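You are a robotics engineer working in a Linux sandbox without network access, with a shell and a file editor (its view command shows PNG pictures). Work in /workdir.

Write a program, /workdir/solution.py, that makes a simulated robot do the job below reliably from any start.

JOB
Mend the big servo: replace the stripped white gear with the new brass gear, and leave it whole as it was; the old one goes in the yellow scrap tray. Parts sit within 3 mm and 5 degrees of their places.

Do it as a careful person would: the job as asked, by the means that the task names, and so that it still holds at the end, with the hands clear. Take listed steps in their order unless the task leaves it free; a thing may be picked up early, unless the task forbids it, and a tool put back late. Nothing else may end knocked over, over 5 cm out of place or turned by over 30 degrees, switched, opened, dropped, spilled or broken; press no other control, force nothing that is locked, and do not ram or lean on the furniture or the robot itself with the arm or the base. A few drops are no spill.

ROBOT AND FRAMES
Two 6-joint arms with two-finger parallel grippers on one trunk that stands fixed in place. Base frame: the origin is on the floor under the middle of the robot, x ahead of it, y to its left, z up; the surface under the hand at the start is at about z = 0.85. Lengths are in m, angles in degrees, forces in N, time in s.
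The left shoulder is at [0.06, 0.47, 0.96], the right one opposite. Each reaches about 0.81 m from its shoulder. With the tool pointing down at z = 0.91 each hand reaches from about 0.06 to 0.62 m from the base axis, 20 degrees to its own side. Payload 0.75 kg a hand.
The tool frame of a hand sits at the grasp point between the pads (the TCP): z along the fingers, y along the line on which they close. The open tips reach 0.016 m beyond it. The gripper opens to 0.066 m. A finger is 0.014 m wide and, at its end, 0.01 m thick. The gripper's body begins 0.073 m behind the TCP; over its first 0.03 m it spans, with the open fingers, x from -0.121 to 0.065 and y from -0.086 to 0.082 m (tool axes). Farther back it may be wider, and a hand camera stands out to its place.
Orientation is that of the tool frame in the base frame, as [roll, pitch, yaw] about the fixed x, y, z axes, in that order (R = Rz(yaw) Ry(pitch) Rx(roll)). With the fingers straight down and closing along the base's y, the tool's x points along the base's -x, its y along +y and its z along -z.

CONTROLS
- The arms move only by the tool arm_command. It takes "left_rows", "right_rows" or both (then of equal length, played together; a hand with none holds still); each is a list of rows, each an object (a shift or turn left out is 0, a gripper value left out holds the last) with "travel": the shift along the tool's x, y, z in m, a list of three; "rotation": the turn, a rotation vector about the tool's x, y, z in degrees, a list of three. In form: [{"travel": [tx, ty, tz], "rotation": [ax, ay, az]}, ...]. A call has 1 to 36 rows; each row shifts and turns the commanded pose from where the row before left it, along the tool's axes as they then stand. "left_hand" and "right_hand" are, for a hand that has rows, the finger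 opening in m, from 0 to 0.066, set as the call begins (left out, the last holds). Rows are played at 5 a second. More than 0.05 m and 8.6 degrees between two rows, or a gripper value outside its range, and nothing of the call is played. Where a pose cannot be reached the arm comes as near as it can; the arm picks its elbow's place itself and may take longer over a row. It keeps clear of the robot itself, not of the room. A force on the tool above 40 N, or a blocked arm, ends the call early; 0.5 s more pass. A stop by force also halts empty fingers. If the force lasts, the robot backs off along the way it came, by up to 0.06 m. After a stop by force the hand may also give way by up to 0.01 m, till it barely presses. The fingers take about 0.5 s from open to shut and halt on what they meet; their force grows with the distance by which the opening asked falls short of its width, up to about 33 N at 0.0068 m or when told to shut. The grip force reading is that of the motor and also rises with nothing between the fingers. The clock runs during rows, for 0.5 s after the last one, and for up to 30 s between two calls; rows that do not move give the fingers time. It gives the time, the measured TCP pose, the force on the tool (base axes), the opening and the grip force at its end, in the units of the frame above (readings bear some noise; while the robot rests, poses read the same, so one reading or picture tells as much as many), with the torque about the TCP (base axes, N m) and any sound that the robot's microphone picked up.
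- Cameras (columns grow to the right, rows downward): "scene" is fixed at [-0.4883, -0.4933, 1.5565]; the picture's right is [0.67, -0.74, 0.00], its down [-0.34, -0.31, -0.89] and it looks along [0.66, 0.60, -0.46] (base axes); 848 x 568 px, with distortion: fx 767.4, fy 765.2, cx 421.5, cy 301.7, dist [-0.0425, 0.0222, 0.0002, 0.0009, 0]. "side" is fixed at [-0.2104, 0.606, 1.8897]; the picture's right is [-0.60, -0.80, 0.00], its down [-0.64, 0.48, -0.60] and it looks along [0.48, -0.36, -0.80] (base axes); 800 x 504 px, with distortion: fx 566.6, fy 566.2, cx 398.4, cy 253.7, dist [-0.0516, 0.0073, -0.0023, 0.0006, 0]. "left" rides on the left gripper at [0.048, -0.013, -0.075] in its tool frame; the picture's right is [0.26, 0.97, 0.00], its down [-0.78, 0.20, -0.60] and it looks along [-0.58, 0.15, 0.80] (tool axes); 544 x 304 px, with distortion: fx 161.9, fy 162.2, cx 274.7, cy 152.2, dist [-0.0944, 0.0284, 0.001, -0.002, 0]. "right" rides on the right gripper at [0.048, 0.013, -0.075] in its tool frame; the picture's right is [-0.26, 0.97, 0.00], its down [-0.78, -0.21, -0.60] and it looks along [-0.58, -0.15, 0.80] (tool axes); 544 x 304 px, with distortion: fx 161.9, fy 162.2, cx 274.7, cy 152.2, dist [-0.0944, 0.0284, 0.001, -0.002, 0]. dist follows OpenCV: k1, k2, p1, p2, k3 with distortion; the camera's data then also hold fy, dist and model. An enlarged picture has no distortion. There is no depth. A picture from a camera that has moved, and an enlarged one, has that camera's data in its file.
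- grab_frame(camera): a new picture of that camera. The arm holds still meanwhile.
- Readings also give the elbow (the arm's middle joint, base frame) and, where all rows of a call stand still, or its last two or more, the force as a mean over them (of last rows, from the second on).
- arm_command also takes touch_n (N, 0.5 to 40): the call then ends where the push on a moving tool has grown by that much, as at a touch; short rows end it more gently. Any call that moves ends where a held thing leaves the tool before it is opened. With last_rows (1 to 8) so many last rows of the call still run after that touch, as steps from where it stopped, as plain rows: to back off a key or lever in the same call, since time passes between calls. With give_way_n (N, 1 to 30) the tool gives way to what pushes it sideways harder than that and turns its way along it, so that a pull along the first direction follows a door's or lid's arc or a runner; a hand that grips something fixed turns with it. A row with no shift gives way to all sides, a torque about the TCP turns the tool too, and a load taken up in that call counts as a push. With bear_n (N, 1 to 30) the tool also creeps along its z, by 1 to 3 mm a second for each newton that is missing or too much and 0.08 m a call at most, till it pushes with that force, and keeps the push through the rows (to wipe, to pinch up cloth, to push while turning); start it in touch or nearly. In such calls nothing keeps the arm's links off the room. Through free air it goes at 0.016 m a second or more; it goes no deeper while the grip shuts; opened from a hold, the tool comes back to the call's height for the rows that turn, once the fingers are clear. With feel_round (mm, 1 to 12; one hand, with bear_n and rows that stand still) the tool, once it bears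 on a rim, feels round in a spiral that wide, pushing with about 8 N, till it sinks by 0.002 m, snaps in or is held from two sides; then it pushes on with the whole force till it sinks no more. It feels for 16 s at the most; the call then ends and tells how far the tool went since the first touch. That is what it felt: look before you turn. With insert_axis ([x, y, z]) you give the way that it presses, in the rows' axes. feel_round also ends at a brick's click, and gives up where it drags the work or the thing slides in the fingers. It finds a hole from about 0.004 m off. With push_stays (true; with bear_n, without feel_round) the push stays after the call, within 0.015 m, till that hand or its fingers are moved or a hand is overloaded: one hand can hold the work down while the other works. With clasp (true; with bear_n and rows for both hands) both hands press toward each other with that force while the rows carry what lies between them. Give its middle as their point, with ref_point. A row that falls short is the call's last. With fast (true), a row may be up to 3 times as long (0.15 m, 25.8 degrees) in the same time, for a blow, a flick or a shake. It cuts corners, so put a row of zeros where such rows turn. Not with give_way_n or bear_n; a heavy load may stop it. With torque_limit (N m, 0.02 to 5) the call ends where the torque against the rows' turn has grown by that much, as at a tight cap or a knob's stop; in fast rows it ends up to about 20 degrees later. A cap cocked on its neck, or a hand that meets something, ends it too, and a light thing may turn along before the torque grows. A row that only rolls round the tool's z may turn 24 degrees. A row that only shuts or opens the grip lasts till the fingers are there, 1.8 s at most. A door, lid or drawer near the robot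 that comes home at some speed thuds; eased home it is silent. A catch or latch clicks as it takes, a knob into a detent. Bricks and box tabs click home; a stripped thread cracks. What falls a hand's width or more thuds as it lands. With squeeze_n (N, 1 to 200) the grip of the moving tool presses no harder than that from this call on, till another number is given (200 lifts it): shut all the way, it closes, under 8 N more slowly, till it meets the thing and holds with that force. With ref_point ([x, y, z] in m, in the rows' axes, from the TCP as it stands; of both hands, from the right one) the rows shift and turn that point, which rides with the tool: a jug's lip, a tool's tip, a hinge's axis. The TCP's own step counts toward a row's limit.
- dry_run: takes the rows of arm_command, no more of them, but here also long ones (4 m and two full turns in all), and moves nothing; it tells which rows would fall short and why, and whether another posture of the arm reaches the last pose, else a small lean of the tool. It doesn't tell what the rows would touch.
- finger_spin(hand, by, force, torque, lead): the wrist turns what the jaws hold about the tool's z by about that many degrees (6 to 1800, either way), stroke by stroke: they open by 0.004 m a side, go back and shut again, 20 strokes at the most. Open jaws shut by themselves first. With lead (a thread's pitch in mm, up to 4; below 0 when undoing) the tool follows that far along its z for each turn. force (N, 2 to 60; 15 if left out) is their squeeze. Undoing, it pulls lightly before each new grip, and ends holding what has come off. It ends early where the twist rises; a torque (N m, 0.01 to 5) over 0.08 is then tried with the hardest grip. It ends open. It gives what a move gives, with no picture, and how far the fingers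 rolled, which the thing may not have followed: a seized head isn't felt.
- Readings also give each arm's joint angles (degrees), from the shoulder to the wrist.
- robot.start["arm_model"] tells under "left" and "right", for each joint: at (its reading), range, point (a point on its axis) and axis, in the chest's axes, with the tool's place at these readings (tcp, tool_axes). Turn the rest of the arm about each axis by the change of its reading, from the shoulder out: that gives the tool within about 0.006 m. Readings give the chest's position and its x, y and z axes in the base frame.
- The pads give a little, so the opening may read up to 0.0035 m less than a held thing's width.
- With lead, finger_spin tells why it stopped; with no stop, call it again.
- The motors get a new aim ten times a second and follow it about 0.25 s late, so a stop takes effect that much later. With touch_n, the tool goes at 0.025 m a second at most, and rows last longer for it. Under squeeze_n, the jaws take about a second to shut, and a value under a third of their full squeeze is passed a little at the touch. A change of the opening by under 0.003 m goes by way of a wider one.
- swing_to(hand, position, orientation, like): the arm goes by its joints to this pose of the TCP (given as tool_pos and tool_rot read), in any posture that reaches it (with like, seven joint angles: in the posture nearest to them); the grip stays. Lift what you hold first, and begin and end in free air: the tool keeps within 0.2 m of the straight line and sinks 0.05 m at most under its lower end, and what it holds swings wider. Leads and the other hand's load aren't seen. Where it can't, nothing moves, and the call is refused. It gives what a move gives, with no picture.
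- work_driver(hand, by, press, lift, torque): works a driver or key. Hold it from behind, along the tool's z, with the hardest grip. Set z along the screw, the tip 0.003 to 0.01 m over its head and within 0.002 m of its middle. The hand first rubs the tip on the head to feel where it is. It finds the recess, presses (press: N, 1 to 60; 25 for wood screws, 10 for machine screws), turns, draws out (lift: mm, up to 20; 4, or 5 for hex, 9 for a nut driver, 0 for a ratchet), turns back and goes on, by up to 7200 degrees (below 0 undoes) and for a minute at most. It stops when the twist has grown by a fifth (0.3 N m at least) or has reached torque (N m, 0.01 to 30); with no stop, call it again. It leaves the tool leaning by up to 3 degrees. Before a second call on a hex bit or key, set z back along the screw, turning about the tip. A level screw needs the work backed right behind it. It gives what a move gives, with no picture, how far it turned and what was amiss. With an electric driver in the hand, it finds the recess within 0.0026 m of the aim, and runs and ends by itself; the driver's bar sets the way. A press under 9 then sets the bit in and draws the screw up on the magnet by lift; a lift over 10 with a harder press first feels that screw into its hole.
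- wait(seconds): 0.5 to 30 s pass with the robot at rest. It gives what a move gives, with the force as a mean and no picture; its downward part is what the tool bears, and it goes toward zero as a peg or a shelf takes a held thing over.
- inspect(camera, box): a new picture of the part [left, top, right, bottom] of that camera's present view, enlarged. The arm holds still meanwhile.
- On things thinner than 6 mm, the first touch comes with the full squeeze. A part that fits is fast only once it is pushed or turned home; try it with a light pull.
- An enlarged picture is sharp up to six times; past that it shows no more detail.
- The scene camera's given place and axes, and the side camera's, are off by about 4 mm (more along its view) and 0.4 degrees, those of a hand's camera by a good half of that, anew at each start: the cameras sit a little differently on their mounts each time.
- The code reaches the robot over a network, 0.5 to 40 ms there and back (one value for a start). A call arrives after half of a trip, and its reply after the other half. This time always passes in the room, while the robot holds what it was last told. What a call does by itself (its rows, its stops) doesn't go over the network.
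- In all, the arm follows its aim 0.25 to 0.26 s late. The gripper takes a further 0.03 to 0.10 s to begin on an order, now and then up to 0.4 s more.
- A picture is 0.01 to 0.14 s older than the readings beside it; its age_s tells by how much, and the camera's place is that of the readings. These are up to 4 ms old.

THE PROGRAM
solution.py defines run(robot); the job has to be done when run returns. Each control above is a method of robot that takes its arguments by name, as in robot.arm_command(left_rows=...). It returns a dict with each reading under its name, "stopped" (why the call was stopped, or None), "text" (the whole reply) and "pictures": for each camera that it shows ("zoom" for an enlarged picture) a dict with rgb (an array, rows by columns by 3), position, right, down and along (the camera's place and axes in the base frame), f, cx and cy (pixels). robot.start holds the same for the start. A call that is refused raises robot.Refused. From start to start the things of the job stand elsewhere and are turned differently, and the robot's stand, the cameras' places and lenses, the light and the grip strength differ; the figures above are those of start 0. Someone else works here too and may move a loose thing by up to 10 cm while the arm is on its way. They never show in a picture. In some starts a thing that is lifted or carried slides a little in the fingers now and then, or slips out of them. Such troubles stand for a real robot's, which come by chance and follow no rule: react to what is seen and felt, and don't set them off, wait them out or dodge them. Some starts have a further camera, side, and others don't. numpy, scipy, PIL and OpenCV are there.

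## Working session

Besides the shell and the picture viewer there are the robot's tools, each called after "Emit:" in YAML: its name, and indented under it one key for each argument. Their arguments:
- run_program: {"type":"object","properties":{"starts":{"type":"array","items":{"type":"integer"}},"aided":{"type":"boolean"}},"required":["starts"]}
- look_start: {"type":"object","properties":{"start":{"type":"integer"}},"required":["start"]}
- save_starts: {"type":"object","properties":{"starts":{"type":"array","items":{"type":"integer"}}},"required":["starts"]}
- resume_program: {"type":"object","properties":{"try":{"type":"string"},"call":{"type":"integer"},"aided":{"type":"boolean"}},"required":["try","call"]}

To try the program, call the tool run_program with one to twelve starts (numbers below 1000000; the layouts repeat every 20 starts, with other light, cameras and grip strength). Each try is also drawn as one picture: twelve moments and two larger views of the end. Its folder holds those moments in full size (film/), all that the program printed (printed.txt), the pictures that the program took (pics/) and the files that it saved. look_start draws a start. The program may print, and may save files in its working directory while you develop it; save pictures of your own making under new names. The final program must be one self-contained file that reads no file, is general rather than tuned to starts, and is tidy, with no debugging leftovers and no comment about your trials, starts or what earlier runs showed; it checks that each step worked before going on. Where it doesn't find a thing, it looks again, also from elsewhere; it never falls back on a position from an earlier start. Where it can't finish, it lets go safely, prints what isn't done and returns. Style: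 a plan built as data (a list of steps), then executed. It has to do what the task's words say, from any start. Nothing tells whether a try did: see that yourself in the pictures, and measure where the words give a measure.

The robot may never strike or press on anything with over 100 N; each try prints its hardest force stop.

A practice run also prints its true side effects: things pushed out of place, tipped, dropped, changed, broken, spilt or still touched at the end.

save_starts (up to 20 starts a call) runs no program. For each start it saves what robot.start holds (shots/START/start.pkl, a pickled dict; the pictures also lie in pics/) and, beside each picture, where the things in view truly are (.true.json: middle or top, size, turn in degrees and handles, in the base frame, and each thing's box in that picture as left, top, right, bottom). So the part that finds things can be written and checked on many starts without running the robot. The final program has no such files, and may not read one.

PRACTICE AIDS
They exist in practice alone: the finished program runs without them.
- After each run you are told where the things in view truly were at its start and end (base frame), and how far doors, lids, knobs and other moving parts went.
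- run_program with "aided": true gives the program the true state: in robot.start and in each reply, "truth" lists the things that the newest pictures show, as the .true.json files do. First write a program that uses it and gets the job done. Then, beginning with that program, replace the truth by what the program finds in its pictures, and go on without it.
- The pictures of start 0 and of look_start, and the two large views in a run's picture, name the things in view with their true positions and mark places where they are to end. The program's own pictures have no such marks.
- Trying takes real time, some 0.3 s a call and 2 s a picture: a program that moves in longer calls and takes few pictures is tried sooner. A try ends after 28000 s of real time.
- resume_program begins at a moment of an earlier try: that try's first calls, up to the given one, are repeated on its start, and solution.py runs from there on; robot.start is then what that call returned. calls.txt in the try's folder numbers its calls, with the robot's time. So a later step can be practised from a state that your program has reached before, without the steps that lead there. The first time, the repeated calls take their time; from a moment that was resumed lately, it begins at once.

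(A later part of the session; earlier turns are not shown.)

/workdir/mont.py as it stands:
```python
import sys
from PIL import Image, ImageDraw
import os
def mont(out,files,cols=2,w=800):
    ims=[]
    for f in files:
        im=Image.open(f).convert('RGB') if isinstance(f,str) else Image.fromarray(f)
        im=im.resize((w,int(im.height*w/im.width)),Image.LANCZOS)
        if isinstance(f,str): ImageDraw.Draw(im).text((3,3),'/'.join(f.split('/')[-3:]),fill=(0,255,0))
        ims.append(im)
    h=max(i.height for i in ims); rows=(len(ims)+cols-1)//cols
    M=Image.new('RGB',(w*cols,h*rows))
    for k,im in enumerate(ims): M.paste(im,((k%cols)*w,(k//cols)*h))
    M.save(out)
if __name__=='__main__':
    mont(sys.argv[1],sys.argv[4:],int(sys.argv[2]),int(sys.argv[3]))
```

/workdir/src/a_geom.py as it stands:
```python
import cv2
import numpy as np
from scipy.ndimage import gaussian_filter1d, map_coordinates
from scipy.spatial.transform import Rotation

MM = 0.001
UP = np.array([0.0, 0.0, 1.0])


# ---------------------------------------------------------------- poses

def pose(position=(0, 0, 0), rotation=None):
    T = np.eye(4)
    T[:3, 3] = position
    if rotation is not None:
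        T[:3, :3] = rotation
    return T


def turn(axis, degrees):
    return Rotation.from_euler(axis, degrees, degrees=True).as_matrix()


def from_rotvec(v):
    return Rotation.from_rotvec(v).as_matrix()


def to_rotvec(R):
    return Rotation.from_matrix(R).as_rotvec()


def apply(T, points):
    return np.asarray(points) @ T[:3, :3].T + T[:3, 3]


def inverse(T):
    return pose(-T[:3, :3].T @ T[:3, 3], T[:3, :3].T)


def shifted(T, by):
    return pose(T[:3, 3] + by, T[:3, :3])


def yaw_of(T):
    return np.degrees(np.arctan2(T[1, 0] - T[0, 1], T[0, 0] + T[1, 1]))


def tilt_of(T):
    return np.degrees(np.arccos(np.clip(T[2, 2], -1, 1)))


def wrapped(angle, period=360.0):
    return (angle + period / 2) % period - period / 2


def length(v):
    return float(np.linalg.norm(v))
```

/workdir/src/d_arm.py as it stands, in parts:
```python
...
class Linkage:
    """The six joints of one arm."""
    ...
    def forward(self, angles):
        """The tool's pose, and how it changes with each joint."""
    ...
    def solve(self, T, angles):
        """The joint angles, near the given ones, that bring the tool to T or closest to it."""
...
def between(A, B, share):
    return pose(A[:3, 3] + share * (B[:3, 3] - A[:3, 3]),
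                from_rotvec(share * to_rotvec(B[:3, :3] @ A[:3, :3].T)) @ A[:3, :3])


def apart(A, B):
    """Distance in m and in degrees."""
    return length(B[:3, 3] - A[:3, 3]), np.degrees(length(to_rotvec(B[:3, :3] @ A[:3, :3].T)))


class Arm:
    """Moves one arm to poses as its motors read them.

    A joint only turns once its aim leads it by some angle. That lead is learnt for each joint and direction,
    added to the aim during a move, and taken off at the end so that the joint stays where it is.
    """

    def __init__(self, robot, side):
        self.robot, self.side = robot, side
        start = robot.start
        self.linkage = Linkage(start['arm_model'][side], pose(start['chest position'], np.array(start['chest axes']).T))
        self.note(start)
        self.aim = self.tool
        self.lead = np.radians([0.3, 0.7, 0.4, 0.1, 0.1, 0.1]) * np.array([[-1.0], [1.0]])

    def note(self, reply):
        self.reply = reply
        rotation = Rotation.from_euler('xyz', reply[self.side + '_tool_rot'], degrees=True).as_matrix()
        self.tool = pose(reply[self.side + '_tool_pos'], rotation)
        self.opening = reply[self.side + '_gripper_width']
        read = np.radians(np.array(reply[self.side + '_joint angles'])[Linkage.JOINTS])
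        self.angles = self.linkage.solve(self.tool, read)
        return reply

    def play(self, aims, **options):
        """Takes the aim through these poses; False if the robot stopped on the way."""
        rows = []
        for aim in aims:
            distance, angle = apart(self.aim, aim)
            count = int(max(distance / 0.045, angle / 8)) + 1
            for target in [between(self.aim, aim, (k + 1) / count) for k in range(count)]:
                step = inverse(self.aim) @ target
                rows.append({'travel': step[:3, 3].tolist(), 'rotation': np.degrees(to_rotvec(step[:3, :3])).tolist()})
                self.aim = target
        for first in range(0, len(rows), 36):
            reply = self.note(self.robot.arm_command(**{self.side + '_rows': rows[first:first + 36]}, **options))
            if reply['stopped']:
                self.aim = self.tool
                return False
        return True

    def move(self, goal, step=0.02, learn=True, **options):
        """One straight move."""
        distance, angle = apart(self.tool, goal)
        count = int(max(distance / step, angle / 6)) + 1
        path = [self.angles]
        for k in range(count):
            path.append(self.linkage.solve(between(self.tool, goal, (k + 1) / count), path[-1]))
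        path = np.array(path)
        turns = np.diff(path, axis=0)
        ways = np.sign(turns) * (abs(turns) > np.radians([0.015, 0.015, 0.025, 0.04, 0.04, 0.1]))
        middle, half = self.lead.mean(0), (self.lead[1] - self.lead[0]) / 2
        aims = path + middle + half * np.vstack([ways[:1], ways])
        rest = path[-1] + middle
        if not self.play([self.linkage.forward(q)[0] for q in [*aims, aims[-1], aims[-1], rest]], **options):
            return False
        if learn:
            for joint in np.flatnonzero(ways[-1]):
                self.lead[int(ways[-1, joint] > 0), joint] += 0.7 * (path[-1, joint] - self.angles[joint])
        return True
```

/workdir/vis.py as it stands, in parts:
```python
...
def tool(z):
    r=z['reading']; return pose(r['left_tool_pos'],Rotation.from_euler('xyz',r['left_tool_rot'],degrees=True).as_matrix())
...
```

```bash
cd /workdir && for r in 007 008 009; do echo == $r; sed -n '/^def run/,$p' runs/${r}_start1/solution.py; head -c 2600 runs/${r}_start1/printed.txt; echo; done
```

```text
== 007
def run(robot):
    a=A(robot)
    def pr(tag):
        r=a.r; print(tag,r['t'],r['left_tool_pos'],r['left_tool_rot'],r['left_joint angles'],r['left_wrist_force'],r['left_torque'])
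    for i in range(5): a.r=robot.wait(seconds=0.7); pr('wait')
    for i in range(5): a.shift([0,0,0]); pr('zero')
    for i in range(8): a.shift([1e-5,0,0]); pr('tiny')
    for i in range(12): a.shift([2e-4,0,0]); pr('.2')
    for i in range(8): a.shift([0,0,0],Rz(.1)); pr('rz')
    for i in range(16): a.shift([0,0,-.0005]); pr('down')
wait 56.1 [0.3045, 0.0786, 1.005] [-179.6, -0.7, 90.0] [58.0, 21.3, 0.0, 71.2, -0.1, 88.3, -32.0] [8.2, -13.1, 3.0] [-0.1, -0.21, -0.03]
wait 57.4 [0.3043, 0.0787, 1.005] [-179.6, -0.7, 90.0] [58.1, 21.3, 0.0, 71.2, -0.1, 88.3, -32.0] [7.9, -11.9, 2.2] [-0.12, -0.22, -0.02]
wait 58.6 [0.3038, 0.0788, 1.005] [-179.6, -0.7, 90.0] [58.1, 21.3, 0.0, 71.2, -0.1, 88.3, -32.0] [8.3, -11.0, 1.7] [-0.13, -0.16, 0.0]
wait 59.8 [0.3036, 0.0789, 1.005] [-179.6, -0.7, 90.0] [58.1, 21.2, 0.0, 71.3, -0.1, 88.3, -32.0] [7.4, -9.7, 1.8] [-0.12, -0.15, -0.06]
wait 61.0 [0.3035, 0.079, 1.0051] [-179.6, -0.7, 90.0] [58.1, 21.2, 0.0, 71.3, -0.1, 88.4, -32.0] [5.8, -9.6, 0.9] [-0.04, -0.16, -0.03]
zero 61.7 [0.3034, 0.079, 1.0051] [-179.6, -0.7, 90.0] [58.1, 21.2, 0.0, 71.3, -0.1, 88.4, -32.0] [6.1, -9.2, 1.0] [-0.1, -0.18, -0.03]
zero 62.4 [0.3033, 0.079, 1.0051] [-179.6, -0.7, 90.0] [58.1, 21.2, 0.0, 71.3, -0.1, 88.4, -32.0] [6.4, -8.6, 0.6] [-0.08, -0.15, -0.04]
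zero 63.1 [0.3035, 0.0792, 1.0054] [-179.6, -0.7, 90.0] [58.1, 21.2, 0.0, 71.3, 0.0, 88.4, -32.0] [5.6, -8.6, -0.1] [-0.07, -0.12, -0.05]
zero 63.9 [0.3035, 0.0792, 1.0054] [-179.6, -0.7, 90.0] [58.1, 21.2, 0.0, 71.4, 0.0, 88.4, -32.0] [6.5, -7.7, 1.2] [-0.07, -0.12, -0.07]
zero 64.6 [0.3034, 0.0792, 1.0055] [-179.6, -0.7, 90.0] [58.1, 21.2, 0.0, 71.4, 0.0, 88.4, -32.0] [5.8, -7.5, 0.4] [-0.05, -0.12, -0.02]
tiny 65.3 [0.3034, 0.0793, 1.0055] [-179.6, -0.7, 90.0] [58.1, 21.1, 0.0, 71.4, 0.0, 88.4, -32.0] [5.2, -7.9, 0.5] [-0.09, -0.11, -0.09]
tiny 66.0 [0.3033, 0.0793, 1.0056] [-179.6, -0.7, 90.0] [58.1, 21.1, 0.0, 71.4, 0.0, 88.4, -32.0] [5.3, -7.3, -0.3] [-0.05, -0.11, -0.04]
tiny 66.7 [0.3032, 0.0793, 1.0056] [-179.6, -0.7, 90.0] [58.1, 21.1, 0.0, 71.4, 0.0, 88.4, -32.0] [5.2, -7.2, 0.4] [-0.08, -0.15, -0.05]
tiny 67.5 [0.3032, 0.0794, 1.0057] [-179.6, -0.7, 90.0] [58.1, 21.1, 0.0, 71.4, 0.0, 88.4, -32.0] [7.1, -10.1, 1.2] [0.02, -0.05, -0.04]
tiny 68.2 [0.3031, 0.0794, 1.0057] [-179.6, -0.7, 90.0] [58.1, 21.1, 0.0, 71.4, 0.0, 88.4, -31.9] [7.6, -11.6, 2.5] [0.11, -0.02, -0.01]
tiny 68.9 [0.303, 0.0795, 1.0057] [-179.5, -0.7, 90.0] [58.1, 21.1, 0.0, 71.4, 0.0, 88.4, -31.9] [7.9, -11.2, 2.8] [0.1, 0.0, -0.04]
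tiny 69.6 [0.303, 0.0794, 1.0056] [-179.5, -0.7, 90.0] [58.1, 21.1, 0.0, 71.5, 0.0, 88.4, -31.9] [7.5, -10.5, 2.0] [0.07, -0.04, -0.04]
tiny 70.3 [0.303, 0.0794, 1.0056] [-179.5, -0.7, 90.0] [58.1, 21.1, 0.0, 71.5, 0.0, 88.4, -31.9] [7.2, -10.5, 1.5] [0.06, -0.01, -0.05]
.2 71.0 [0.3029, 0.0795, 1.0056] [-179.5, -0.7, 90.0] [58.1, 21.0, 0.0, 71.5, 0.0, 88.4, -31.9] [6.2, -10.0, 1.8] [0.08, -0.04, -0.03]
.2 7
== 008
def run(robot):
    a=A(robot)
    m=pickle.load(open('/workdir/shots/1/start.pkl','rb'))['arm_model']['left']
    ch=Chain(m,np.array([0,0,0.96]))
    np.set_printoptions(precision=2,suppress=True,linewidth=200,sign=' ',floatmode='fixed')
    p0=a.p
    def pr(tag):
        r=a.r; q=ch.ik(a.p,a.R,np.radians(np.array(a.r['left_joint angles'])[ch.J]))
        p,R,J=ch.fk(q); w=p-R[:,2]*0.2
        Jw=J[:3,:3]+np.cross(J[3:,:3].T,w-p).T
        tau=np.r_[Jw.T@r['left_wrist_force'],J[3:,3:].T@r['left_torque']]
        print(tag,(a.p-p0)*1000,r['left_tool_rot'],tau)
    rot=lambda d:dict(rotation=[0,0,d]); tv=lambda *d:dict(travel=[x/1000 for x in d])
    for i in range(8): a.cmd([rot(1.5),rot(-1.5)]); pr('roll1.5')
    for i in range(8): a.cmd([rot(6),rot(-6)]); pr('roll6')
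    for i in range(8): a.cmd([tv(0,0,-5),tv(0,0,5)]); pr('z5')
    for i in range(8): a.cmd([tv(0,0,-20),tv(0,0,0),tv(0,0,20)]); pr('z20')
    for i in range(12): a.cmd([rot(1.5),dict(rot(-1.5),travel=[0,0.0003,0])]); pr('y.3')
    for i in range(16): a.cmd([rot(1.5),dict(rot(-1.5),travel=[0.0003,0,0])]); pr('x.3')
roll1.5 [-2.20 -0.20 -1.00] [-179.6, -0.9, 90.1] [ 0.24  2.53 -2.09 -0.08  0.23 -0.03]
roll1.5 [-2.50 -0.30 -1.00] [-179.5, -0.8, 90.1] [ 0.20  2.63 -0.21 -0.13 -0.33 -0.05]
roll1.5 [-2.20  0.30 -0.90] [-179.6, -1.0, 90.1] [-0.39  3.06  0.32  0.10 -0.41 -0.05]
roll1.5 [-2.50  0.30 -0.70] [-179.6, -0.9, 89.7] [ 0.00  2.51  0.58 -0.14 -0.36 -0.04]
roll1.5 [-2.80  0.00 -0.80] [-179.5, -0.9, 89.9] [-0.25  1.98  0.31 -0.14 -0.18 -0.03]
roll1.5 [-3.00 -0.10 -0.60] [-179.4, -0.9, 89.9] [ 0.24  1.88  0.16 -0.12 -0.17 -0.04]
roll1.5 [-2.70  0.10 -0.50] [-179.5, -0.9, 89.8] [ 0.35  2.53  0.61 -0.10 -0.16 -0.03]
roll1.5 [-2.90  0.00 -0.30] [-179.5, -0.9, 89.8] [ 0.01  2.24  0.56 -0.09 -0.18  0.00]
roll6 [-2.50  0.50 -0.10] [-179.6, -1.0, 90.1] [-0.30  2.21  1.02  0.12 -0.38 -0.00]
roll6 [-2.80  0.40  0.10] [-179.6, -0.9, 89.6] [ 0.25  2.55  0.51 -0.13 -0.16 -0.04]
roll6 [-3.00  0.30  0.20] [-179.5, -0.9, 89.7] [-0.31  1.78  0.13 -0.11 -0.13 -0.01]
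roll6 [-2.80  0.40  0.40] [-179.6, -0.9, 89.7] [ 0.21  2.00  0.25 -0.11 -0.20 -0.02]
roll6 [-3.10  0.40  0.60] [-179.5, -0.9, 89.8] [-0.08  1.54 -0.76 -0.12  0.20 -0.01]
roll6 [-3.30  0.40  0.60] [-179.5, -0.8, 89.7] [ 0.13  1.44 -0.92 -0.07  0.15 -0.09]
roll6 [-3.20  0.50  0.70] [-179.6, -0.9, 89.8] [-0.35  1.59 -0.73 -0.11  0.17 -0.07]
roll6 [-3.40  0.50  0.70] [-179.5, -0.8, 89.9] [-0.03  1.91 -0.71 -0.09  0.17 -0.03]
z5 [-3.60  1.00  0.80] [-179.4, -1.0, 90.0] [ 0.01  1.51 -0.27 -0.09  0.39 -0.04]
z5 [-3.50  1.00  1.00] [-179.5, -0.9, 90.0] [ 0.14  1.63 -0.63 -0.11  0.35 -0.03]
z5 [-3.60  1.20  1.10] [-179.4, -1.0, 90.0] [ 0.34  1.28 -0.39 -0.06  0.36 -0.03]
z5 [-3.30  0.80  1.70] [-179.5, -0.9, 90.0] [-0.32  1.09 -0.21 -0.09  0.39 -0.02]
z5 [-3.30  0.80  1.90] [-179.5, -0.8, 90.0] [ 0.37  1.61 -0.91 -0.12  0.37 -0.02]
z5 [-3.20  0.70  2.00] [-179.5, -0.8, 90.0] [ 0.23  1.40 -1.00 -0.08  0.36 -0.02]
z5 [-3.30  0.50  2.70] [-179.5, -0.8, 90.0] [ 0.35  1.04 -1.10 -0.07  0.34 -0.05]
z5 [-3.10  0.30  2.80] [-179.6, -0.7, 90.0] [-0.01  1.31 -1.27 -0.08  0.36 -0.02]
z20 [-3.00  0.00  3.90] [-179.7, -0.6, 90.0] [ 0.04  1.49 -2.13 -0.07  0.32 -0.05]
z20 [-3.10  0.20  3.70] [-179.6, -0.6, 90.0] [ 0.16  1.54 -2.07 -0.10  0.31 -0.05]
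z20 [-3.00  0.10  3.60] [-179.7, -0.5, 90.1] [-0.05  1.26 -2.06 -0.07  0.34 -0.05]
z20 [-3.20  0.50  3.30] [-179.6, -0.6, 90.1] [ 0.27  1.30 -2.23 -0.11  0.35 -0.02]
z20 [-3.10  0.10  4.90] [-179.7, -0.5, 90.1] [ 0.17  1.53 -2.05 -0.05  0.30 -0.04]
z20 [-3.00 -0.10  4.70] [-179.7, -0.5, 90.1] [ 0.22  1.13 -1.97 -0.06  0.31  0.01]
z20 [-2.60 -0.50  6.50] [-179.8, -0.3, 90.1] [ 0.65  0.21 -2.26 -0.06 
== 009
def run(robot):
    a=A(robot)
    cov=np.array([0.305,0.08,0.912]); g=cov+[0,.001,-.004]
    R=Rz(-90)@DOWN
    a.go(g+[0,0,0.05],R,it=2)
    a.go(g+[0,0,0.014],R,it=3); a.log('at gear')
    a.hz('w0',2,v=80); a.hz('w0z',5,v=125)
    a.shift([0,0,0],still=4,hand=0); a.log('grip')
    a.hz('w1',2,v=80); a.hz('w1z',5,v=125); a.sz('w1s',g,45)
    for i in range(8):
        a.shift([0,0,0.004]); a.log('pull')
    a.shift([0,0,0.02]); a.hz('w2',2,v=80); a.sz('w2s',g+[0,0,.02],55)
    spot=np.array([0.295,-0.15,0.854])
    a.go(g+[0,0,0.09],R)
    print(robot.dry_run(left_rows=[dict(travel=(a.R.T@(spot+[0,0,.03]-a.p)).tolist())])['text'])
    Rt=Rx(-35)@R
    a.go(spot+[0,0,0.1],Rt); a.log('tray'); a.hz('t0',1);a.go(spot+[0,0,0.03],Rt,it=2); a.log('tray'); a.sz('t1s',spot+[0,0,.04],120)
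    a.shift([0,0,-0.02],touch_n=6); a.log('touch')
    a.shift([0,0,0],still=3,hand=0.045); a.shift([0,0,.1]);
    b=np.array([0.341, -0.022, 0.858])
    a.go(b+[0,0,.1],R,hand=.066); a.go(b+[0,0,.05],R,it=2); a.hz('b0',2,v=80); a.hz('b0z',6,v=90)
    a.go(b+[0,0,.014],R,it=3); a.log('at brass'); a.hz('b1z',5,v=125); a.sz('b1s',b+[0,0,.04],120)
    a.shift([0,0,0],still=4,hand=0); a.log('grip'); a.hz('b2z',5,v=125)
    a.shift([0,0,.1]); a.go(g+[0,0,.07],R,it=2); a.hz('b3',2,v=80); a.sz('b3s',g+[0,0,.03],55)
    a.go(g+[0,0,.04],R,it=3); a.hz('b4',2,v=80); a.hz('b4z',5,v=125); a.sz('b4s',g+[0,0,.015],45)
at gear t 59.2 p [0.3048, 0.0831, 0.9181] rot [-179.7, -0.5, 90.1] F [-8.8, 13.9, -0.8] T [-0.35, -0.19, -0.03] w 0.0661 0.1 None []
grip t 61.6 p [0.305, 0.0829, 0.9181] rot [-179.7, -0.5, 90.1] F [-3.8, 6.0, 1.6] T [0.06, 0.14, -0.03] w 0.0249 32.7 None []
Traceback (most recent call last):
  File "solution.py", line 77, in run
    a.hz('w1',2,v=80); a.hz('w1z',5,v=125); a.sz('w1s',g,45)
                                            ~~~~^^^^^^^^^^^^
  File "solution.py", line 47, in sz
    u,v=proj(s.robot.start['pictures'][cam],p)
             ~~~~~~~~~~~~~~~~~~~~~~~~~^^^^^
KeyError: 'scene'
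```

```bash
cd /workdir && cat > t.py <<'EOF'
import pickle
def run(robot):
    T={t['name']:t for t in robot.start['truth']}
    cov=np.array(T['black gear cover']['centre'])
    a=Arm(robot,'left'); b=Arm(robot,'right')
    b.move(pose([0.3,-0.45,1.16],b.tool[:3,:3]))
    R=turn('x',-20)@turn('z',-90)@np.diag([-1.,1,-1])
    a.move(pose([*a.tool[:2,3],1.15],a.tool[:3,:3])); a.move(pose([cov[0],cov[1],1.10],R))
    g=pose(cov+[0,0,0.1],R); a.play([g]*3)
    log=[]; rng=np.random.default_rng(0)
    def rnd(s,r): return pose(g[:3,3]+rng.normal(size=3)*s,from_rotvec(np.radians(rng.normal(size=3)*r))@R)
    def rec(tag):
        J=a.linkage.forward(a.angles)[1]; r=a.reply
        log.append(dict(tag=tag,t=r['t'],aim=a.aim,tool=a.tool,q=a.angles,qa=a.linkage.solve(a.aim,a.angles),w=np.r_[r['left_wrist_force'],r['left_torque']],J=J,qr=r['left_joint angles'],stop=r['stopped']))
    for i in range(40): h=rnd(.003,.5); a.play([h]*4); rec('A')
    for i in range(25): a.play([rnd(.004,.5)]+[g]*4); rec('B')
    h=shifted(g,[0,0,.003])
    for i in range(20): a.play([h]+[g]*4); rec('C')
    for i in range(15): a.play([g]*4); rec('D')
    for i in range(40): a.play([shifted(g,[0,0,-.001*(i+1)])]*3); rec('E')
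    for i in range(40): a.play([shifted(g,[0,0,-.04+.001*(i+1)])]*3); rec('F')
    for i in range(40): a.play([shifted(g,[.0004*(i+1),0,0])]*3); rec('G')
    pickle.dump(log,open('log.pkl','wb'))
EOF
cat src/a_geom.py src/d_arm.py t.py > solution.py
cat > plot.py <<'EOF'
import numpy as np, cv2
def plot(out,series,W=1500,H=150):
    "series: list of (title, array[n] or array[n,k])"
    cols=[(0,0,220),(0,150,0),(220,0,0),(0,150,200),(150,0,150),(100,100,100)]
    im=np.full((H*len(series),W,3),255,np.uint8)
    for i,(t,y) in enumerate(series):
        y=np.asarray(y,float); y=y[:,None] if y.ndim==1 else y; lo,hi=np.nanmin(y),np.nanmax(y)+1e-9
        Y=lambda v:int(H*i+H-6-(v-lo)/(hi-lo)*(H-22))
        if lo<0<hi: cv2.line(im,(0,Y(0)),(W,Y(0)),(200,200,200))
        for k in range(y.shape[1]):
            p=np.array([(int(5+j*(W-10)/max(len(y)-1,1)),Y(v)) for j,v in enumerate(y[:,k]) if v==v])
            cv2.polylines(im,[p],False,cols[k%6],1,cv2.LINE_AA)
            for q in p: cv2.circle(im,tuple(int(x) for x in q),1,cols[k%6],-1)
        cv2.putText(im,f'{t} [{lo:.2f},{hi:.2f}]',(5,H*i+13),0,.45,(0,0,0)); cv2.line(im,(0,H*i),(W,H*i),(0,0,0))
    cv2.imwrite(out,im)
EOF
```

```text
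(no output)
```

Emit:
run_program:
  starts: [9]
  aided: true

```text
start 9: the program ran to its end; ended at 293 s after 224 calls; force stops 0; side effects: none; picture: runs/014_start9/film.png
truly, at the start (base frame, m): new brass gear middle [0.419, -0.038, 0.858], turned 143.0 degrees; black gear cover middle [0.455, 0.08, 0.912], turned -90.0 degrees; red servo horn middle [0.455, 0.061, 0.934], turned -90.0 degrees; scrap tray top [0.445, -0.15, 0.854], turned -90.0 degrees; yellow scrap tray middle [0.445, -0.15, 0.862], turned -90.0 degrees; big servo leaflet middle [0.474, 0.449, 0.983], turned -94.0 degrees; aa battery middle [0.52, -0.34, 0.857], turned -77.0 degrees
truly, at the end (base frame, m): new brass gear middle [0.419, -0.038, 0.858], turned 143.0 degrees; black gear cover middle [0.455, 0.08, 0.912], turned -90.0 degrees; red servo horn middle [0.455, 0.061, 0.934], turned -90.0 degrees; scrap tray top [0.445, -0.15, 0.854], turned -90.0 degrees; wire cutters middle [0.703, 0.052, 0.855], turned -21.0 degrees; wire cutters handle middle [0.702, 0.084, 0.856], turned to -0.0 degrees (shut 0.0, open 22.0); yellow scrap tray middle [0.445, -0.15, 0.862], turned -90.0 degrees; camera tripod middle [0.855, 0.062, 1.115], turned -39.0 degrees; big servo leaflet middle [0.474, 0.449, 0.983], turned -94.0 degrees; aa battery middle [0.52, -0.34, 0.857], turned -77.0 degrees
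truly, parts that move: wire cutters handle turns from 0 (shut) to 22 (open) degrees: -0 at the start, -0 to -0 on the way, -0 at the end
```

```bash
cd /workdir && cat > an.py <<'EOF'
from vis import *
from plot import plot
L=pickle.load(open(sorted(glob.glob('runs/*/log.pkl'))[-1],'rb'))
q=np.degrees([l['q'] for l in L]); qa=np.degrees([l['qa'] for l in L]); tau=np.array([l['J'].T@l['w'] for l in L]); e=qa-q
S=[]
for j in range(6):
    A=np.c_[e[:,j],np.ones(len(L))]; c=np.linalg.lstsq(A,tau[:,j],rcond=None)[0]; r=tau[:,j]-A@c
    print(j,'kp Nm/deg',c,'resid deg',np.std(r/c[0]))
    S.append((f'j{j} red aim, green q, blue q+tau/kp',np.c_[qa[:,j],q[:,j],q[:,j]+(tau[:,j]-c[1])/c[0]]-q[0,j]))
S.append(('pos err xyz',np.array([l['tool'][:3,3]-l['aim'][:3,3] for l in L])*1000))
plot('v/a.png',S,H=160)
EOF
python an.py
```

```text
0 kp Nm/deg [-3.67  0.62] resid deg 0.22483027290701244
1 kp Nm/deg [ 1.31  0.90] resid deg 1.4653570579841533
2 kp Nm/deg [-4.95  1.47] resid deg 0.6178216349203591
3 kp Nm/deg [ 0.34  0.08] resid deg 0.6511786193035546
4 kp Nm/deg [ 4.86  1.42] resid deg 0.4557413835050444
5 kp Nm/deg [-0.04 -0.00] resid deg 0.7581071998114105
```

View /workdir/v/a.png

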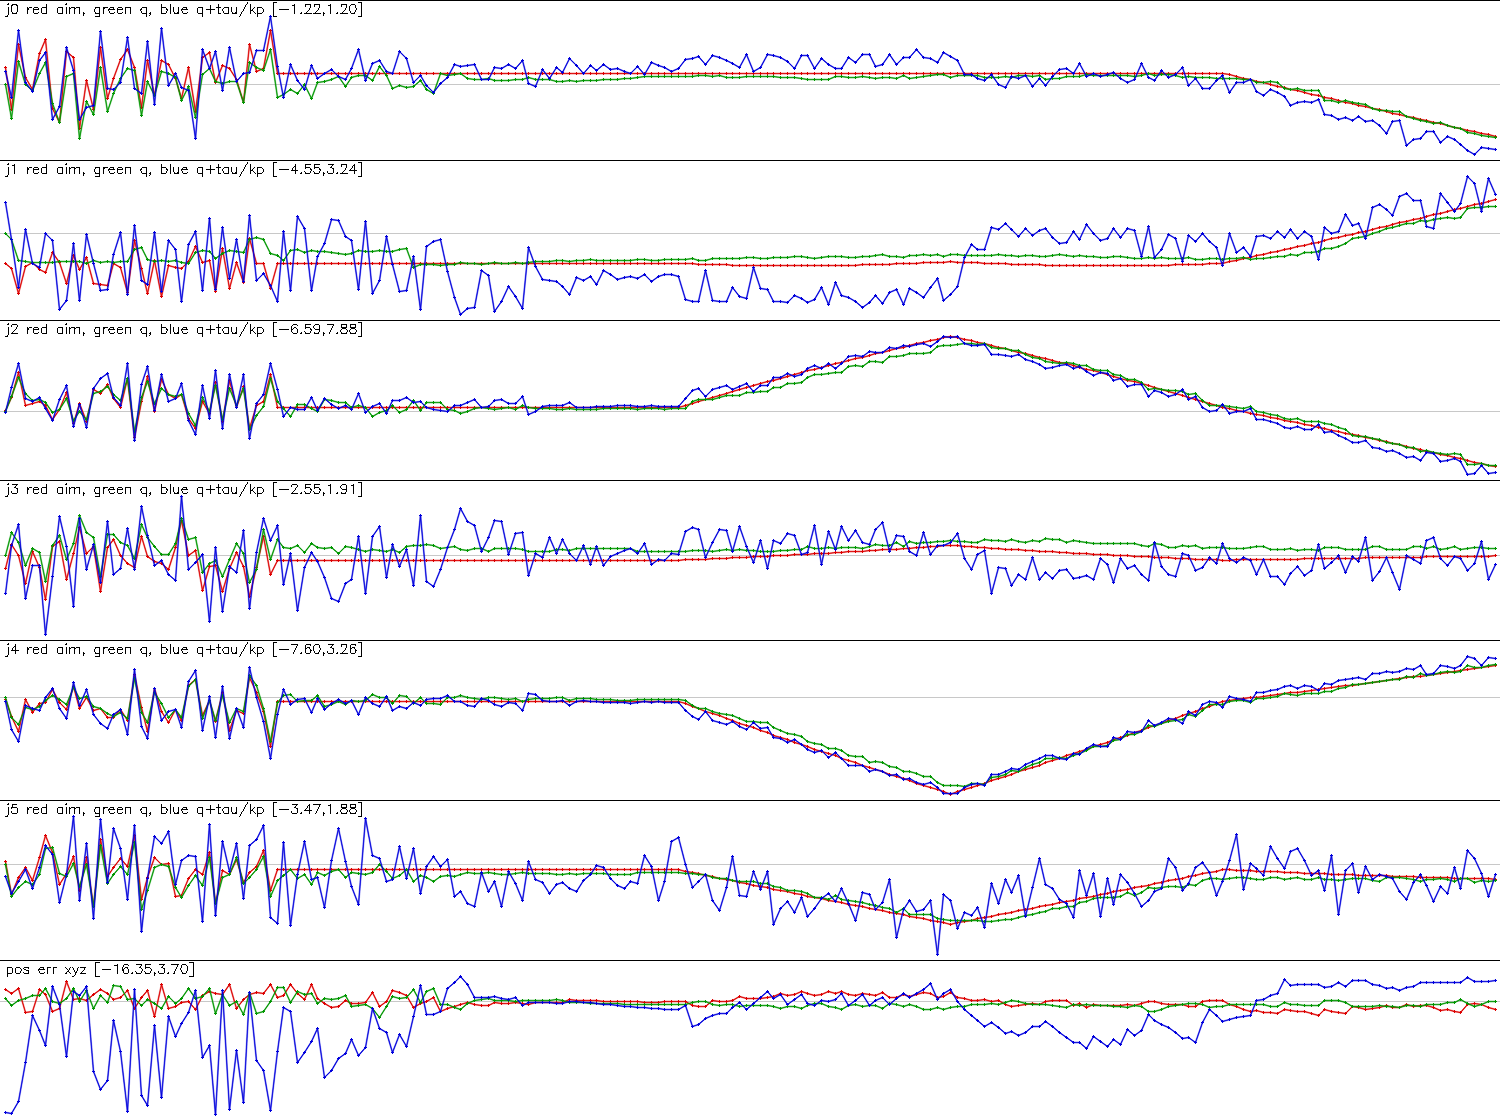

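```bash
cd /workdir && cat > an.py <<'EOF'
from vis import *
from plot import plot
L=pickle.load(open(sorted(glob.glob('runs/*/log.pkl'))[-1],'rb'))
q=np.degrees([l['q'] for l in L]); qa=np.degrees([l['qa'] for l in L]); e=qa-q
W=np.array([l['w'] for l in L]); S=[]
for j in range(6):
    if j<3: X=np.array([np.r_[l['J'][:3,:3].T@l['w'][:3],l['w'][3:]] for l in L])
    else: X=np.array([np.r_[l['J'][3:,3:].T@l['w'][3:],l['w'][:3]] for l in L])
    A=np.c_[X,np.ones(len(L))]; c=np.linalg.lstsq(A[:40],e[:40,j],rcond=None)[0]; r=e[:,j]-A@c
    print(j,c,'resid deg',np.std(r[:40]),np.std(r[40:]))
    S.append((f'j{j} red e, green predicted from wrench',np.c_[e[:,j],A@c]))
S.append(('F',W[:,:3])); S.append(('T',W[:,3:]))
plot('v/a.png',S,H=140)
print(np.array([l['qr'] for l in L])[100:125].T)
EOF
python an.py
```

```text
0 [-0.21 -0.03  0.05 -0.37  0.17 -0.26  0.19] resid deg 0.10478558632388595 0.09392629643288207
1 [ 0.09 -0.51  0.33 -0.44  0.46  0.55 -0.36] resid deg 0.2160488485285523 0.18415767211229755
2 [-0.24 -0.14  0.01  0.32 -2.06 -3.33 -0.04] resid deg 0.34632089163292884 0.34622445323788675
3 [-1.15 -0.06 -1.06 -0.02 -0.03  0.01 -0.38] resid deg 0.1279007708549908 0.07995912753309165
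4 [ 0.48 -0.18  2.04 -0.07 -0.08 -0.02 -0.10] resid deg 0.25334319853368886 0.20263685571696555
5 [ 1.11  0.08 -2.06 -0.00 -0.01 -0.02  0.12] resid deg 0.18236769048009566 0.11751723316590132
[[ 39.10  39.10  39.10  39.10  39.10  39.10  39.10  39.10  39.10  39.10  39.10  39.10  39.10  39.10  39.10  39.10  39.10  39.10  39.10  39.10  39.10  39.10  39.10  39.10  39.10]
 [ 32.40  32.40  32.40  32.40  32.40  32.40  32.40  32.40  32.40  32.40  32.40  32.40  32.40  32.40  32.40  32.50  32.50  32.50  32.50  32.50  32.50  32.50  32.50  32.50  32.50]
 [  0.00   0.00   0.00   0.00   0.00   0.00   0.00   0.00   0.00   0.00   0.00   0.00   0.00   0.00   0.00   0.00   0.00   0.00   0.00   0.00   0.00   0.00   0.00   0.00   0.00]
 [ 54.50  55.10  55.30  55.30  55.40  55.60  55.80  55.80  55.90  56.20  56.30  56.30  56.30  56.60  56.70  57.20  57.20  57.30  57.60  57.90  58.00  58.10  58.30  58.30  58.80]
 [ 15.90  15.90  15.90  15.90  15.90  15.90  15.90  15.90  15.90  15.90  15.90  15.90  15.90  15.90  15.90  15.90  15.90  15.90  15.90  15.90  15.90  16.00  16.00  16.00  16.00]
 [ 80.80  80.50  80.30  80.30  79.90  79.80  79.60  79.60  79.40  79.10  79.10  79.10  79.00  78.70  78.50  78.10  78.10  77.80  77.60  77.40  77.30  77.10  77.00  76.80  76.50]
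 [-51.80 -51.80 -51.90 -51.90 -52.00 -52.00 -52.10 -52.10 -52.20 -52.20 -52.20 -52.30 -52.30 -52.40 -52.40 -52.50 -52.60 -52.60 -52.60 -52.80 -52.80 -52.80 -52.80 -52.80 -52.90]]
```

View /workdir/v/a.png

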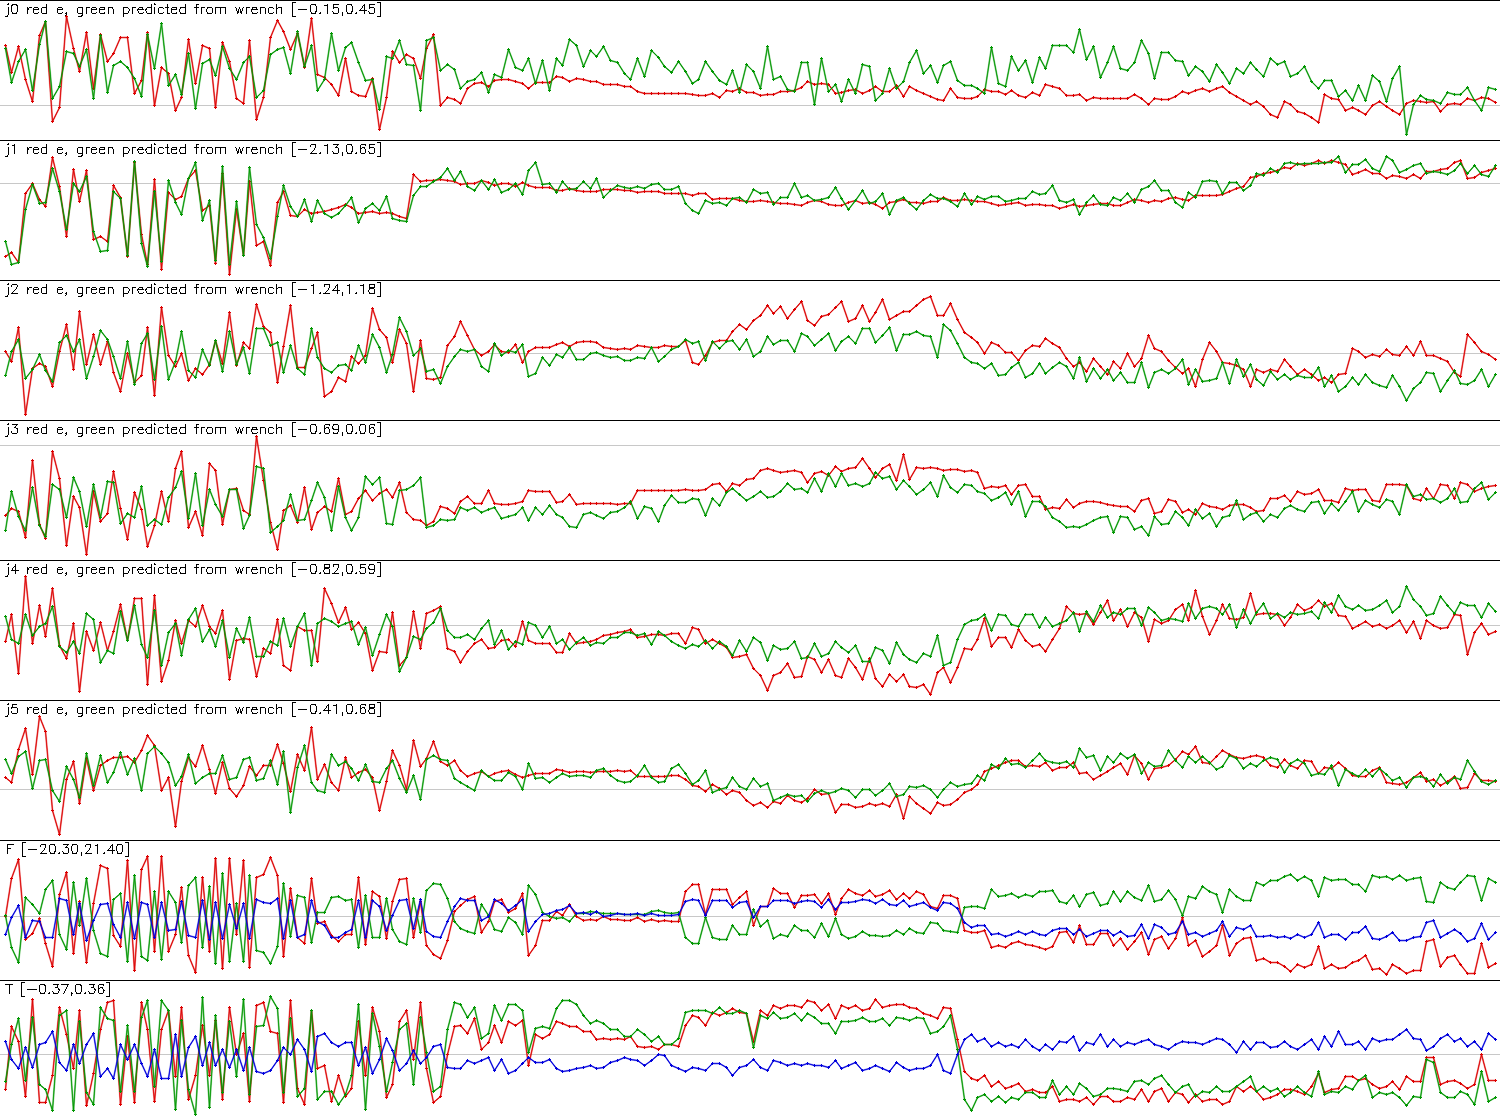

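```bash
cd /workdir && python - <<'EOF'
s=open('src/d_arm.py').read()
a=s.index("class Arm:")
s=s[:a]+'''class Arm:
    """Moves one arm to poses as its motors read them.

    A joint only turns once its aim leads it by some slack, so that is added in the direction of travel.
    The sag that is left is learnt from where each move ends.
    """

    SLACK = np.radians([0.1, 0.7, 0.4, 0.12, 0.25, 0.15])
    NOTICED = np.radians([0.04, 0.1, 0.15, 0.1, 0.15, 0.2])

    def __init__(self, robot, side):
        self.robot, self.side = robot, side
        start = robot.start
        self.linkage = Linkage(start['arm_model'][side], pose(start['chest position'], np.array(start['chest axes']).T))
        self.note(start)
        self.aim = self.tool
        self.sag, self.ways = np.zeros(6), np.zeros(6)

    def note(self, reply):
        self.reply = reply
        rotation = Rotation.from_euler('xyz', reply[self.side + '_tool_rot'], degrees=True).as_matrix()
        self.tool = pose(reply[self.side + '_tool_pos'], rotation)
        self.opening = reply[self.side + '_gripper_width']
        read = np.radians(np.array(reply[self.side + '_joint angles'])[Linkage.JOINTS])
        self.angles = self.linkage.solve(self.tool, read)
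        return reply

    def play(self, aims, **options):
        """Takes the aim through these poses; False if the robot stopped on the way."""
        rows = []
        for aim in aims:
            distance, angle = apart(self.aim, aim)
            count = int(max(distance / 0.045, angle / 8)) + 1
            for target in [between(self.aim, aim, (k + 1) / count) for k in range(count)]:
                step = inverse(self.aim) @ target
                rows.append({'travel': step[:3, 3].round(7).tolist(),
                             'rotation': np.degrees(to_rotvec(step[:3, :3])).round(5).tolist()})
                self.aim = target
        for first in range(0, len(rows), 36):
            reply = self.note(self.robot.arm_command(**{self.side + '_rows': rows[first:first + 36]}, **options))
            if reply['stopped']:
                self.aim = self.tool
                return False
        return True

    def move(self, goal, step=0.02, learn=0.6, **options):
        """One straight move."""
        distance, angle = apart(self.tool, goal)
        count = int(max(distance / step, angle / 6)) + 1
        path = [self.angles]
        for k in range(count):
            path.append(self.linkage.solve(between(self.tool, goal, (k + 1) / count), path[-1]))
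        aims = []
        for before, angles in zip(path, path[1:]):
            share = np.clip(abs(angles - before) * count / self.NOTICED - 0.5, 0, 1)
            self.ways += share * (np.sign(angles - before) - self.ways)
            aims.append(self.linkage.forward(angles + self.sag + self.SLACK * self.ways)[0])
        if not self.play(aims + aims[-1:], **options):
            return False
        self.sag += learn * (path[-1] - self.angles)
        return True


'''
open('src/d_arm.py','w').write(s)
EOF
cat > t.py <<'EOF'
import pickle
np.set_printoptions(precision=2,suppress=True,linewidth=200,sign=' ',floatmode='fixed')
def run(robot):
    T={t['name']:t for t in robot.start['truth']}
    cov=np.array(T['black gear cover']['centre'])
    a=Arm(robot,'left'); b=Arm(robot,'right')
    b.move(pose([0.3,-0.45,1.16],b.tool[:3,:3]))
    R=turn('x',-20)@turn('z',-90)@np.diag([-1.,1,-1])
    a.move(pose([*a.tool[:2,3],1.15],a.tool[:3,:3])); a.move(pose([cov[0],cov[1],1.10],R))
    log=[]
    def mv(g,tag):
        q0=a.angles; a.move(g); e=(g[:3,3]-a.tool[:3,3])*1000
        qg=a.linkage.solve(g,q0)
        log.append(np.r_[tag,e,np.degrees(to_rotvec(g[:3,:3]@a.tool[:3,:3].T)),np.degrees(qg-a.angles),np.degrees(a.sag)])
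    rng=np.random.default_rng(0)
    for i in range(4):
        g=pose(cov+[0,0,0.1]+rng.normal(size=3)*0.006,R)
        for j in range(6): mv(g,j)
        for j in range(10): g=shifted(g,[0,0,-.002]); mv(g,10+j)
    pickle.dump(np.array(log),open('log.pkl','wb'))
EOF
cat src/a_geom.py src/d_arm.py t.py > solution.py
cat > an.py <<'EOF'
from vis import *
from plot import plot
S=[]
for f in sorted(glob.glob('runs/*/log.pkl'))[-3:]:
    L=pickle.load(open(f,'rb')); S+=[(f+' xyz',np.clip(L[:,1:4],-4,4)),('sag',L[:,13:19])]
    for nm,m in (('first',L[:,0]==0),('2nd',L[:,0]==1),('later',(L[:,0]>1)&(L[:,0]<10)),('down',L[:,0]>=10)): print(f,nm,np.sqrt((L[m,1:13]**2).mean(0)))
plot('v/a.png',S,H=140,W=1200)
EOF
```

```text
(no output)
```

Emit:
run_program:
  starts: [9,4,7]
  aided: true

```text
start 9: the program ran to its end; ended at 72 s after 67 calls; force stops 0; side effects: none; picture: runs/015_start9/film.png
truly, at the start (base frame, m): new brass gear middle [0.419, -0.038, 0.858], turned 143.0 degrees; black gear cover middle [0.455, 0.08, 0.912], turned -90.0 degrees; red servo horn middle [0.455, 0.061, 0.934], turned -90.0 degrees; scrap tray top [0.445, -0.15, 0.854], turned -90.0 degrees; yellow scrap tray middle [0.445, -0.15, 0.862], turned -90.0 degrees; big servo leaflet middle [0.474, 0.449, 0.983], turned -94.0 degrees; aa battery middle [0.52, -0.34, 0.857], turned -77.0 degrees
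truly, at the end (base frame, m): new brass gear middle [0.419, -0.038, 0.858], turned 143.0 degrees; black gear cover middle [0.455, 0.08, 0.912], turned -90.0 degrees; red servo horn middle [0.455, 0.061, 0.934], turned -90.0 degrees; scrap tray top [0.445, -0.15, 0.854], turned -90.0 degrees; yellow scrap tray middle [0.445, -0.15, 0.862], turned -90.0 degrees; wire cutters middle [0.703, 0.052, 0.855], turned -21.0 degrees; wire cutters handle middle [0.702, 0.084, 0.856], turned to -0.0 degrees (shut 0.0, open 22.0); big servo leaflet middle [0.474, 0.449, 0.983], turned -94.0 degrees; camera tripod middle [0.855, 0.062, 1.115], turned -39.0 degrees; aa battery middle [0.52, -0.34, 0.857], turned -77.0 degrees
truly, parts that move: wire cutters handle turns from 0 (shut) to 22 (open) degrees: -0 at the start, -0 to -0 on the way, -0 at the end

start 4: the program ran to its end; ended at 66 s after 67 calls; force stops 0; side effects: none; picture: runs/015_start4/film.png
truly, at the start (base frame, m): new brass gear middle [0.451, 0.117, 0.858], turned 8.0 degrees; black gear cover middle [0.355, 0.23, 0.912], turned -90.0 degrees; red servo horn middle [0.355, 0.211, 0.934], turned -90.0 degrees; scrap tray top [0.345, 0.0, 0.854], turned -90.0 degrees; big servo leaflet middle [0.371, 0.622, 0.983], turned -90.0 degrees; wire cutters handle middle [0.602, 0.234, 0.856], turned to -0.0 degrees (shut 0.0, open 22.0); wire cutters middle [0.603, 0.202, 0.855], turned -21.0 degrees; camera tripod middle [0.755, 0.212, 1.115], turned -39.0 degrees; aa battery middle [0.42, -0.19, 0.857], turned -77.0 degrees; circuit board middle [0.61, 0.68, 0.856], turned -103.0 degrees
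truly, at the end (base frame, m): new brass gear middle [0.451, 0.117, 0.858], turned 8.0 degrees; black gear cover middle [0.355, 0.23, 0.912], turned -90.0 degrees; red servo horn middle [0.355, 0.211, 0.934], turned -90.0 degrees; scrap tray top [0.345, 0.0, 0.854], turned -90.0 degrees; yellow scrap tray middle [0.345, 0.0, 0.862], turned -90.0 degrees; wire cutters middle [0.603, 0.202, 0.855], turned -21.0 degrees; wire cutters handle middle [0.602, 0.234, 0.856], turned to -0.0 degrees (shut 0.0, open 22.0); camera tripod middle [0.755, 0.212, 1.115], turned -39.0 degrees; big servo leaflet middle [0.371, 0.622, 0.983], turned -90.0 degrees; aa battery middle [0.42, -0.19, 0.857], turned -77.0 degrees
truly, parts that move: wire cutters handle turns from 0 (shut) to 22 (open) degrees: -0 at the start, -0 to -0 on the way, -0 at the end

start 7: the program ran to its end; ended at 72 s after 67 calls; force stops 0; side effects: none; picture: runs/015_start7/film.png
truly, at the start (base frame, m): new brass gear middle [0.488, 0.145, 0.858], turned -89.0 degrees; black gear cover middle [0.405, 0.08, 0.912], turned -90.0 degrees; red servo horn middle [0.405, 0.061, 0.934], turned -90.0 degrees; scrap tray top [0.395, -0.15, 0.854], turned -90.0 degrees; yellow scrap tray middle [0.395, -0.15, 0.862], turned -90.0 degrees; big servo leaflet middle [0.433, 0.454, 0.983], turned -91.0 degrees; aa battery middle [0.47, -0.34, 0.857], turned -77.0 degrees; wire cutters middle [0.653, 0.052, 0.855], turned -21.0 degrees; wire cutters handle middle [0.652, 0.084, 0.856], turned to -0.0 degrees (shut 0.0, open 22.0)
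truly, at the end (base frame, m): new brass gear middle [0.488, 0.145, 0.858], turned -89.0 degrees; black gear cover middle [0.405, 0.08, 0.912], turned -90.0 degrees; red servo horn middle [0.405, 0.061, 0.934], turned -90.0 degrees; scrap tray top [0.395, -0.15, 0.854], turned -90.0 degrees; yellow scrap tray middle [0.395, -0.15, 0.862], turned -90.0 degrees; wire cutters middle [0.653, 0.052, 0.855], turned -21.0 degrees; wire cutters handle middle [0.652, 0.084, 0.856], turned to -0.0 degrees (shut 0.0, open 22.0); aa battery middle [0.47, -0.34, 0.857], turned -77.0 degrees; camera tripod middle [0.805, 0.062, 1.115], turned -39.0 degrees; big servo leaflet middle [0.433, 0.454, 0.983], turned -91.0 degrees
truly, parts that move: wire cutters handle turns from 0 (shut) to 22 (open) degrees: -0 at the start, -0 to -0 on the way, -0 at the end
```

```bash
cd /workdir && python an.py
```

```text
runs/015_start4/log.pkl first [ 0.69  0.85  1.02  0.38  0.12  0.15  0.24  0.26  0.31  0.39  0.16  0.45]
runs/015_start4/log.pkl 2nd [ 0.23  0.55  1.06  0.21  0.20  0.17  0.11  0.14  0.15  0.22  0.23  0.26]
runs/015_start4/log.pkl later [ 0.48  0.58  1.06  0.22  0.13  0.14  0.09  0.11  0.14  0.22  0.13  0.20]
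runs/015_start4/log.pkl down [ 0.36  0.52  0.79  0.14  0.13  0.18  0.08  0.10  0.16  0.17  0.16  0.24]
runs/015_start7/log.pkl first [ 0.71  1.61  6.05  0.59  0.42  0.05  0.18  0.63  0.27  0.19  0.12  0.23]
runs/015_start7/log.pkl 2nd [ 0.56  0.62  3.47  0.23  0.24  0.05  0.04  0.28  0.38  0.09  0.27  0.09]
runs/015_start7/log.pkl later [ 0.62  0.53  1.26  0.19  0.19  0.08  0.07  0.10  0.26  0.17  0.29  0.12]
runs/015_start7/log.pkl down [ 0.51  0.60  1.59  0.18  0.18  0.18  0.04  0.12  0.23  0.19  0.22  0.20]
runs/015_start9/log.pkl first [ 0.89  1.17  4.20  0.35  0.27  0.23  0.13  0.48  0.70  0.32  0.37  0.36]
runs/015_start9/log.pkl 2nd [ 0.38  0.40  4.84  0.36  0.36  0.12  0.06  0.33  0.39  0.18  0.36  0.07]
runs/015_start9/log.pkl later [ 0.71  0.66  1.57  0.16  0.22  0.17  0.06  0.14  0.28  0.19  0.22  0.16]
runs/015_start9/log.pkl down [ 0.64  0.59  2.06  0.21  0.17  0.16  0.05  0.16  0.29  0.18  0.24  0.19]
```

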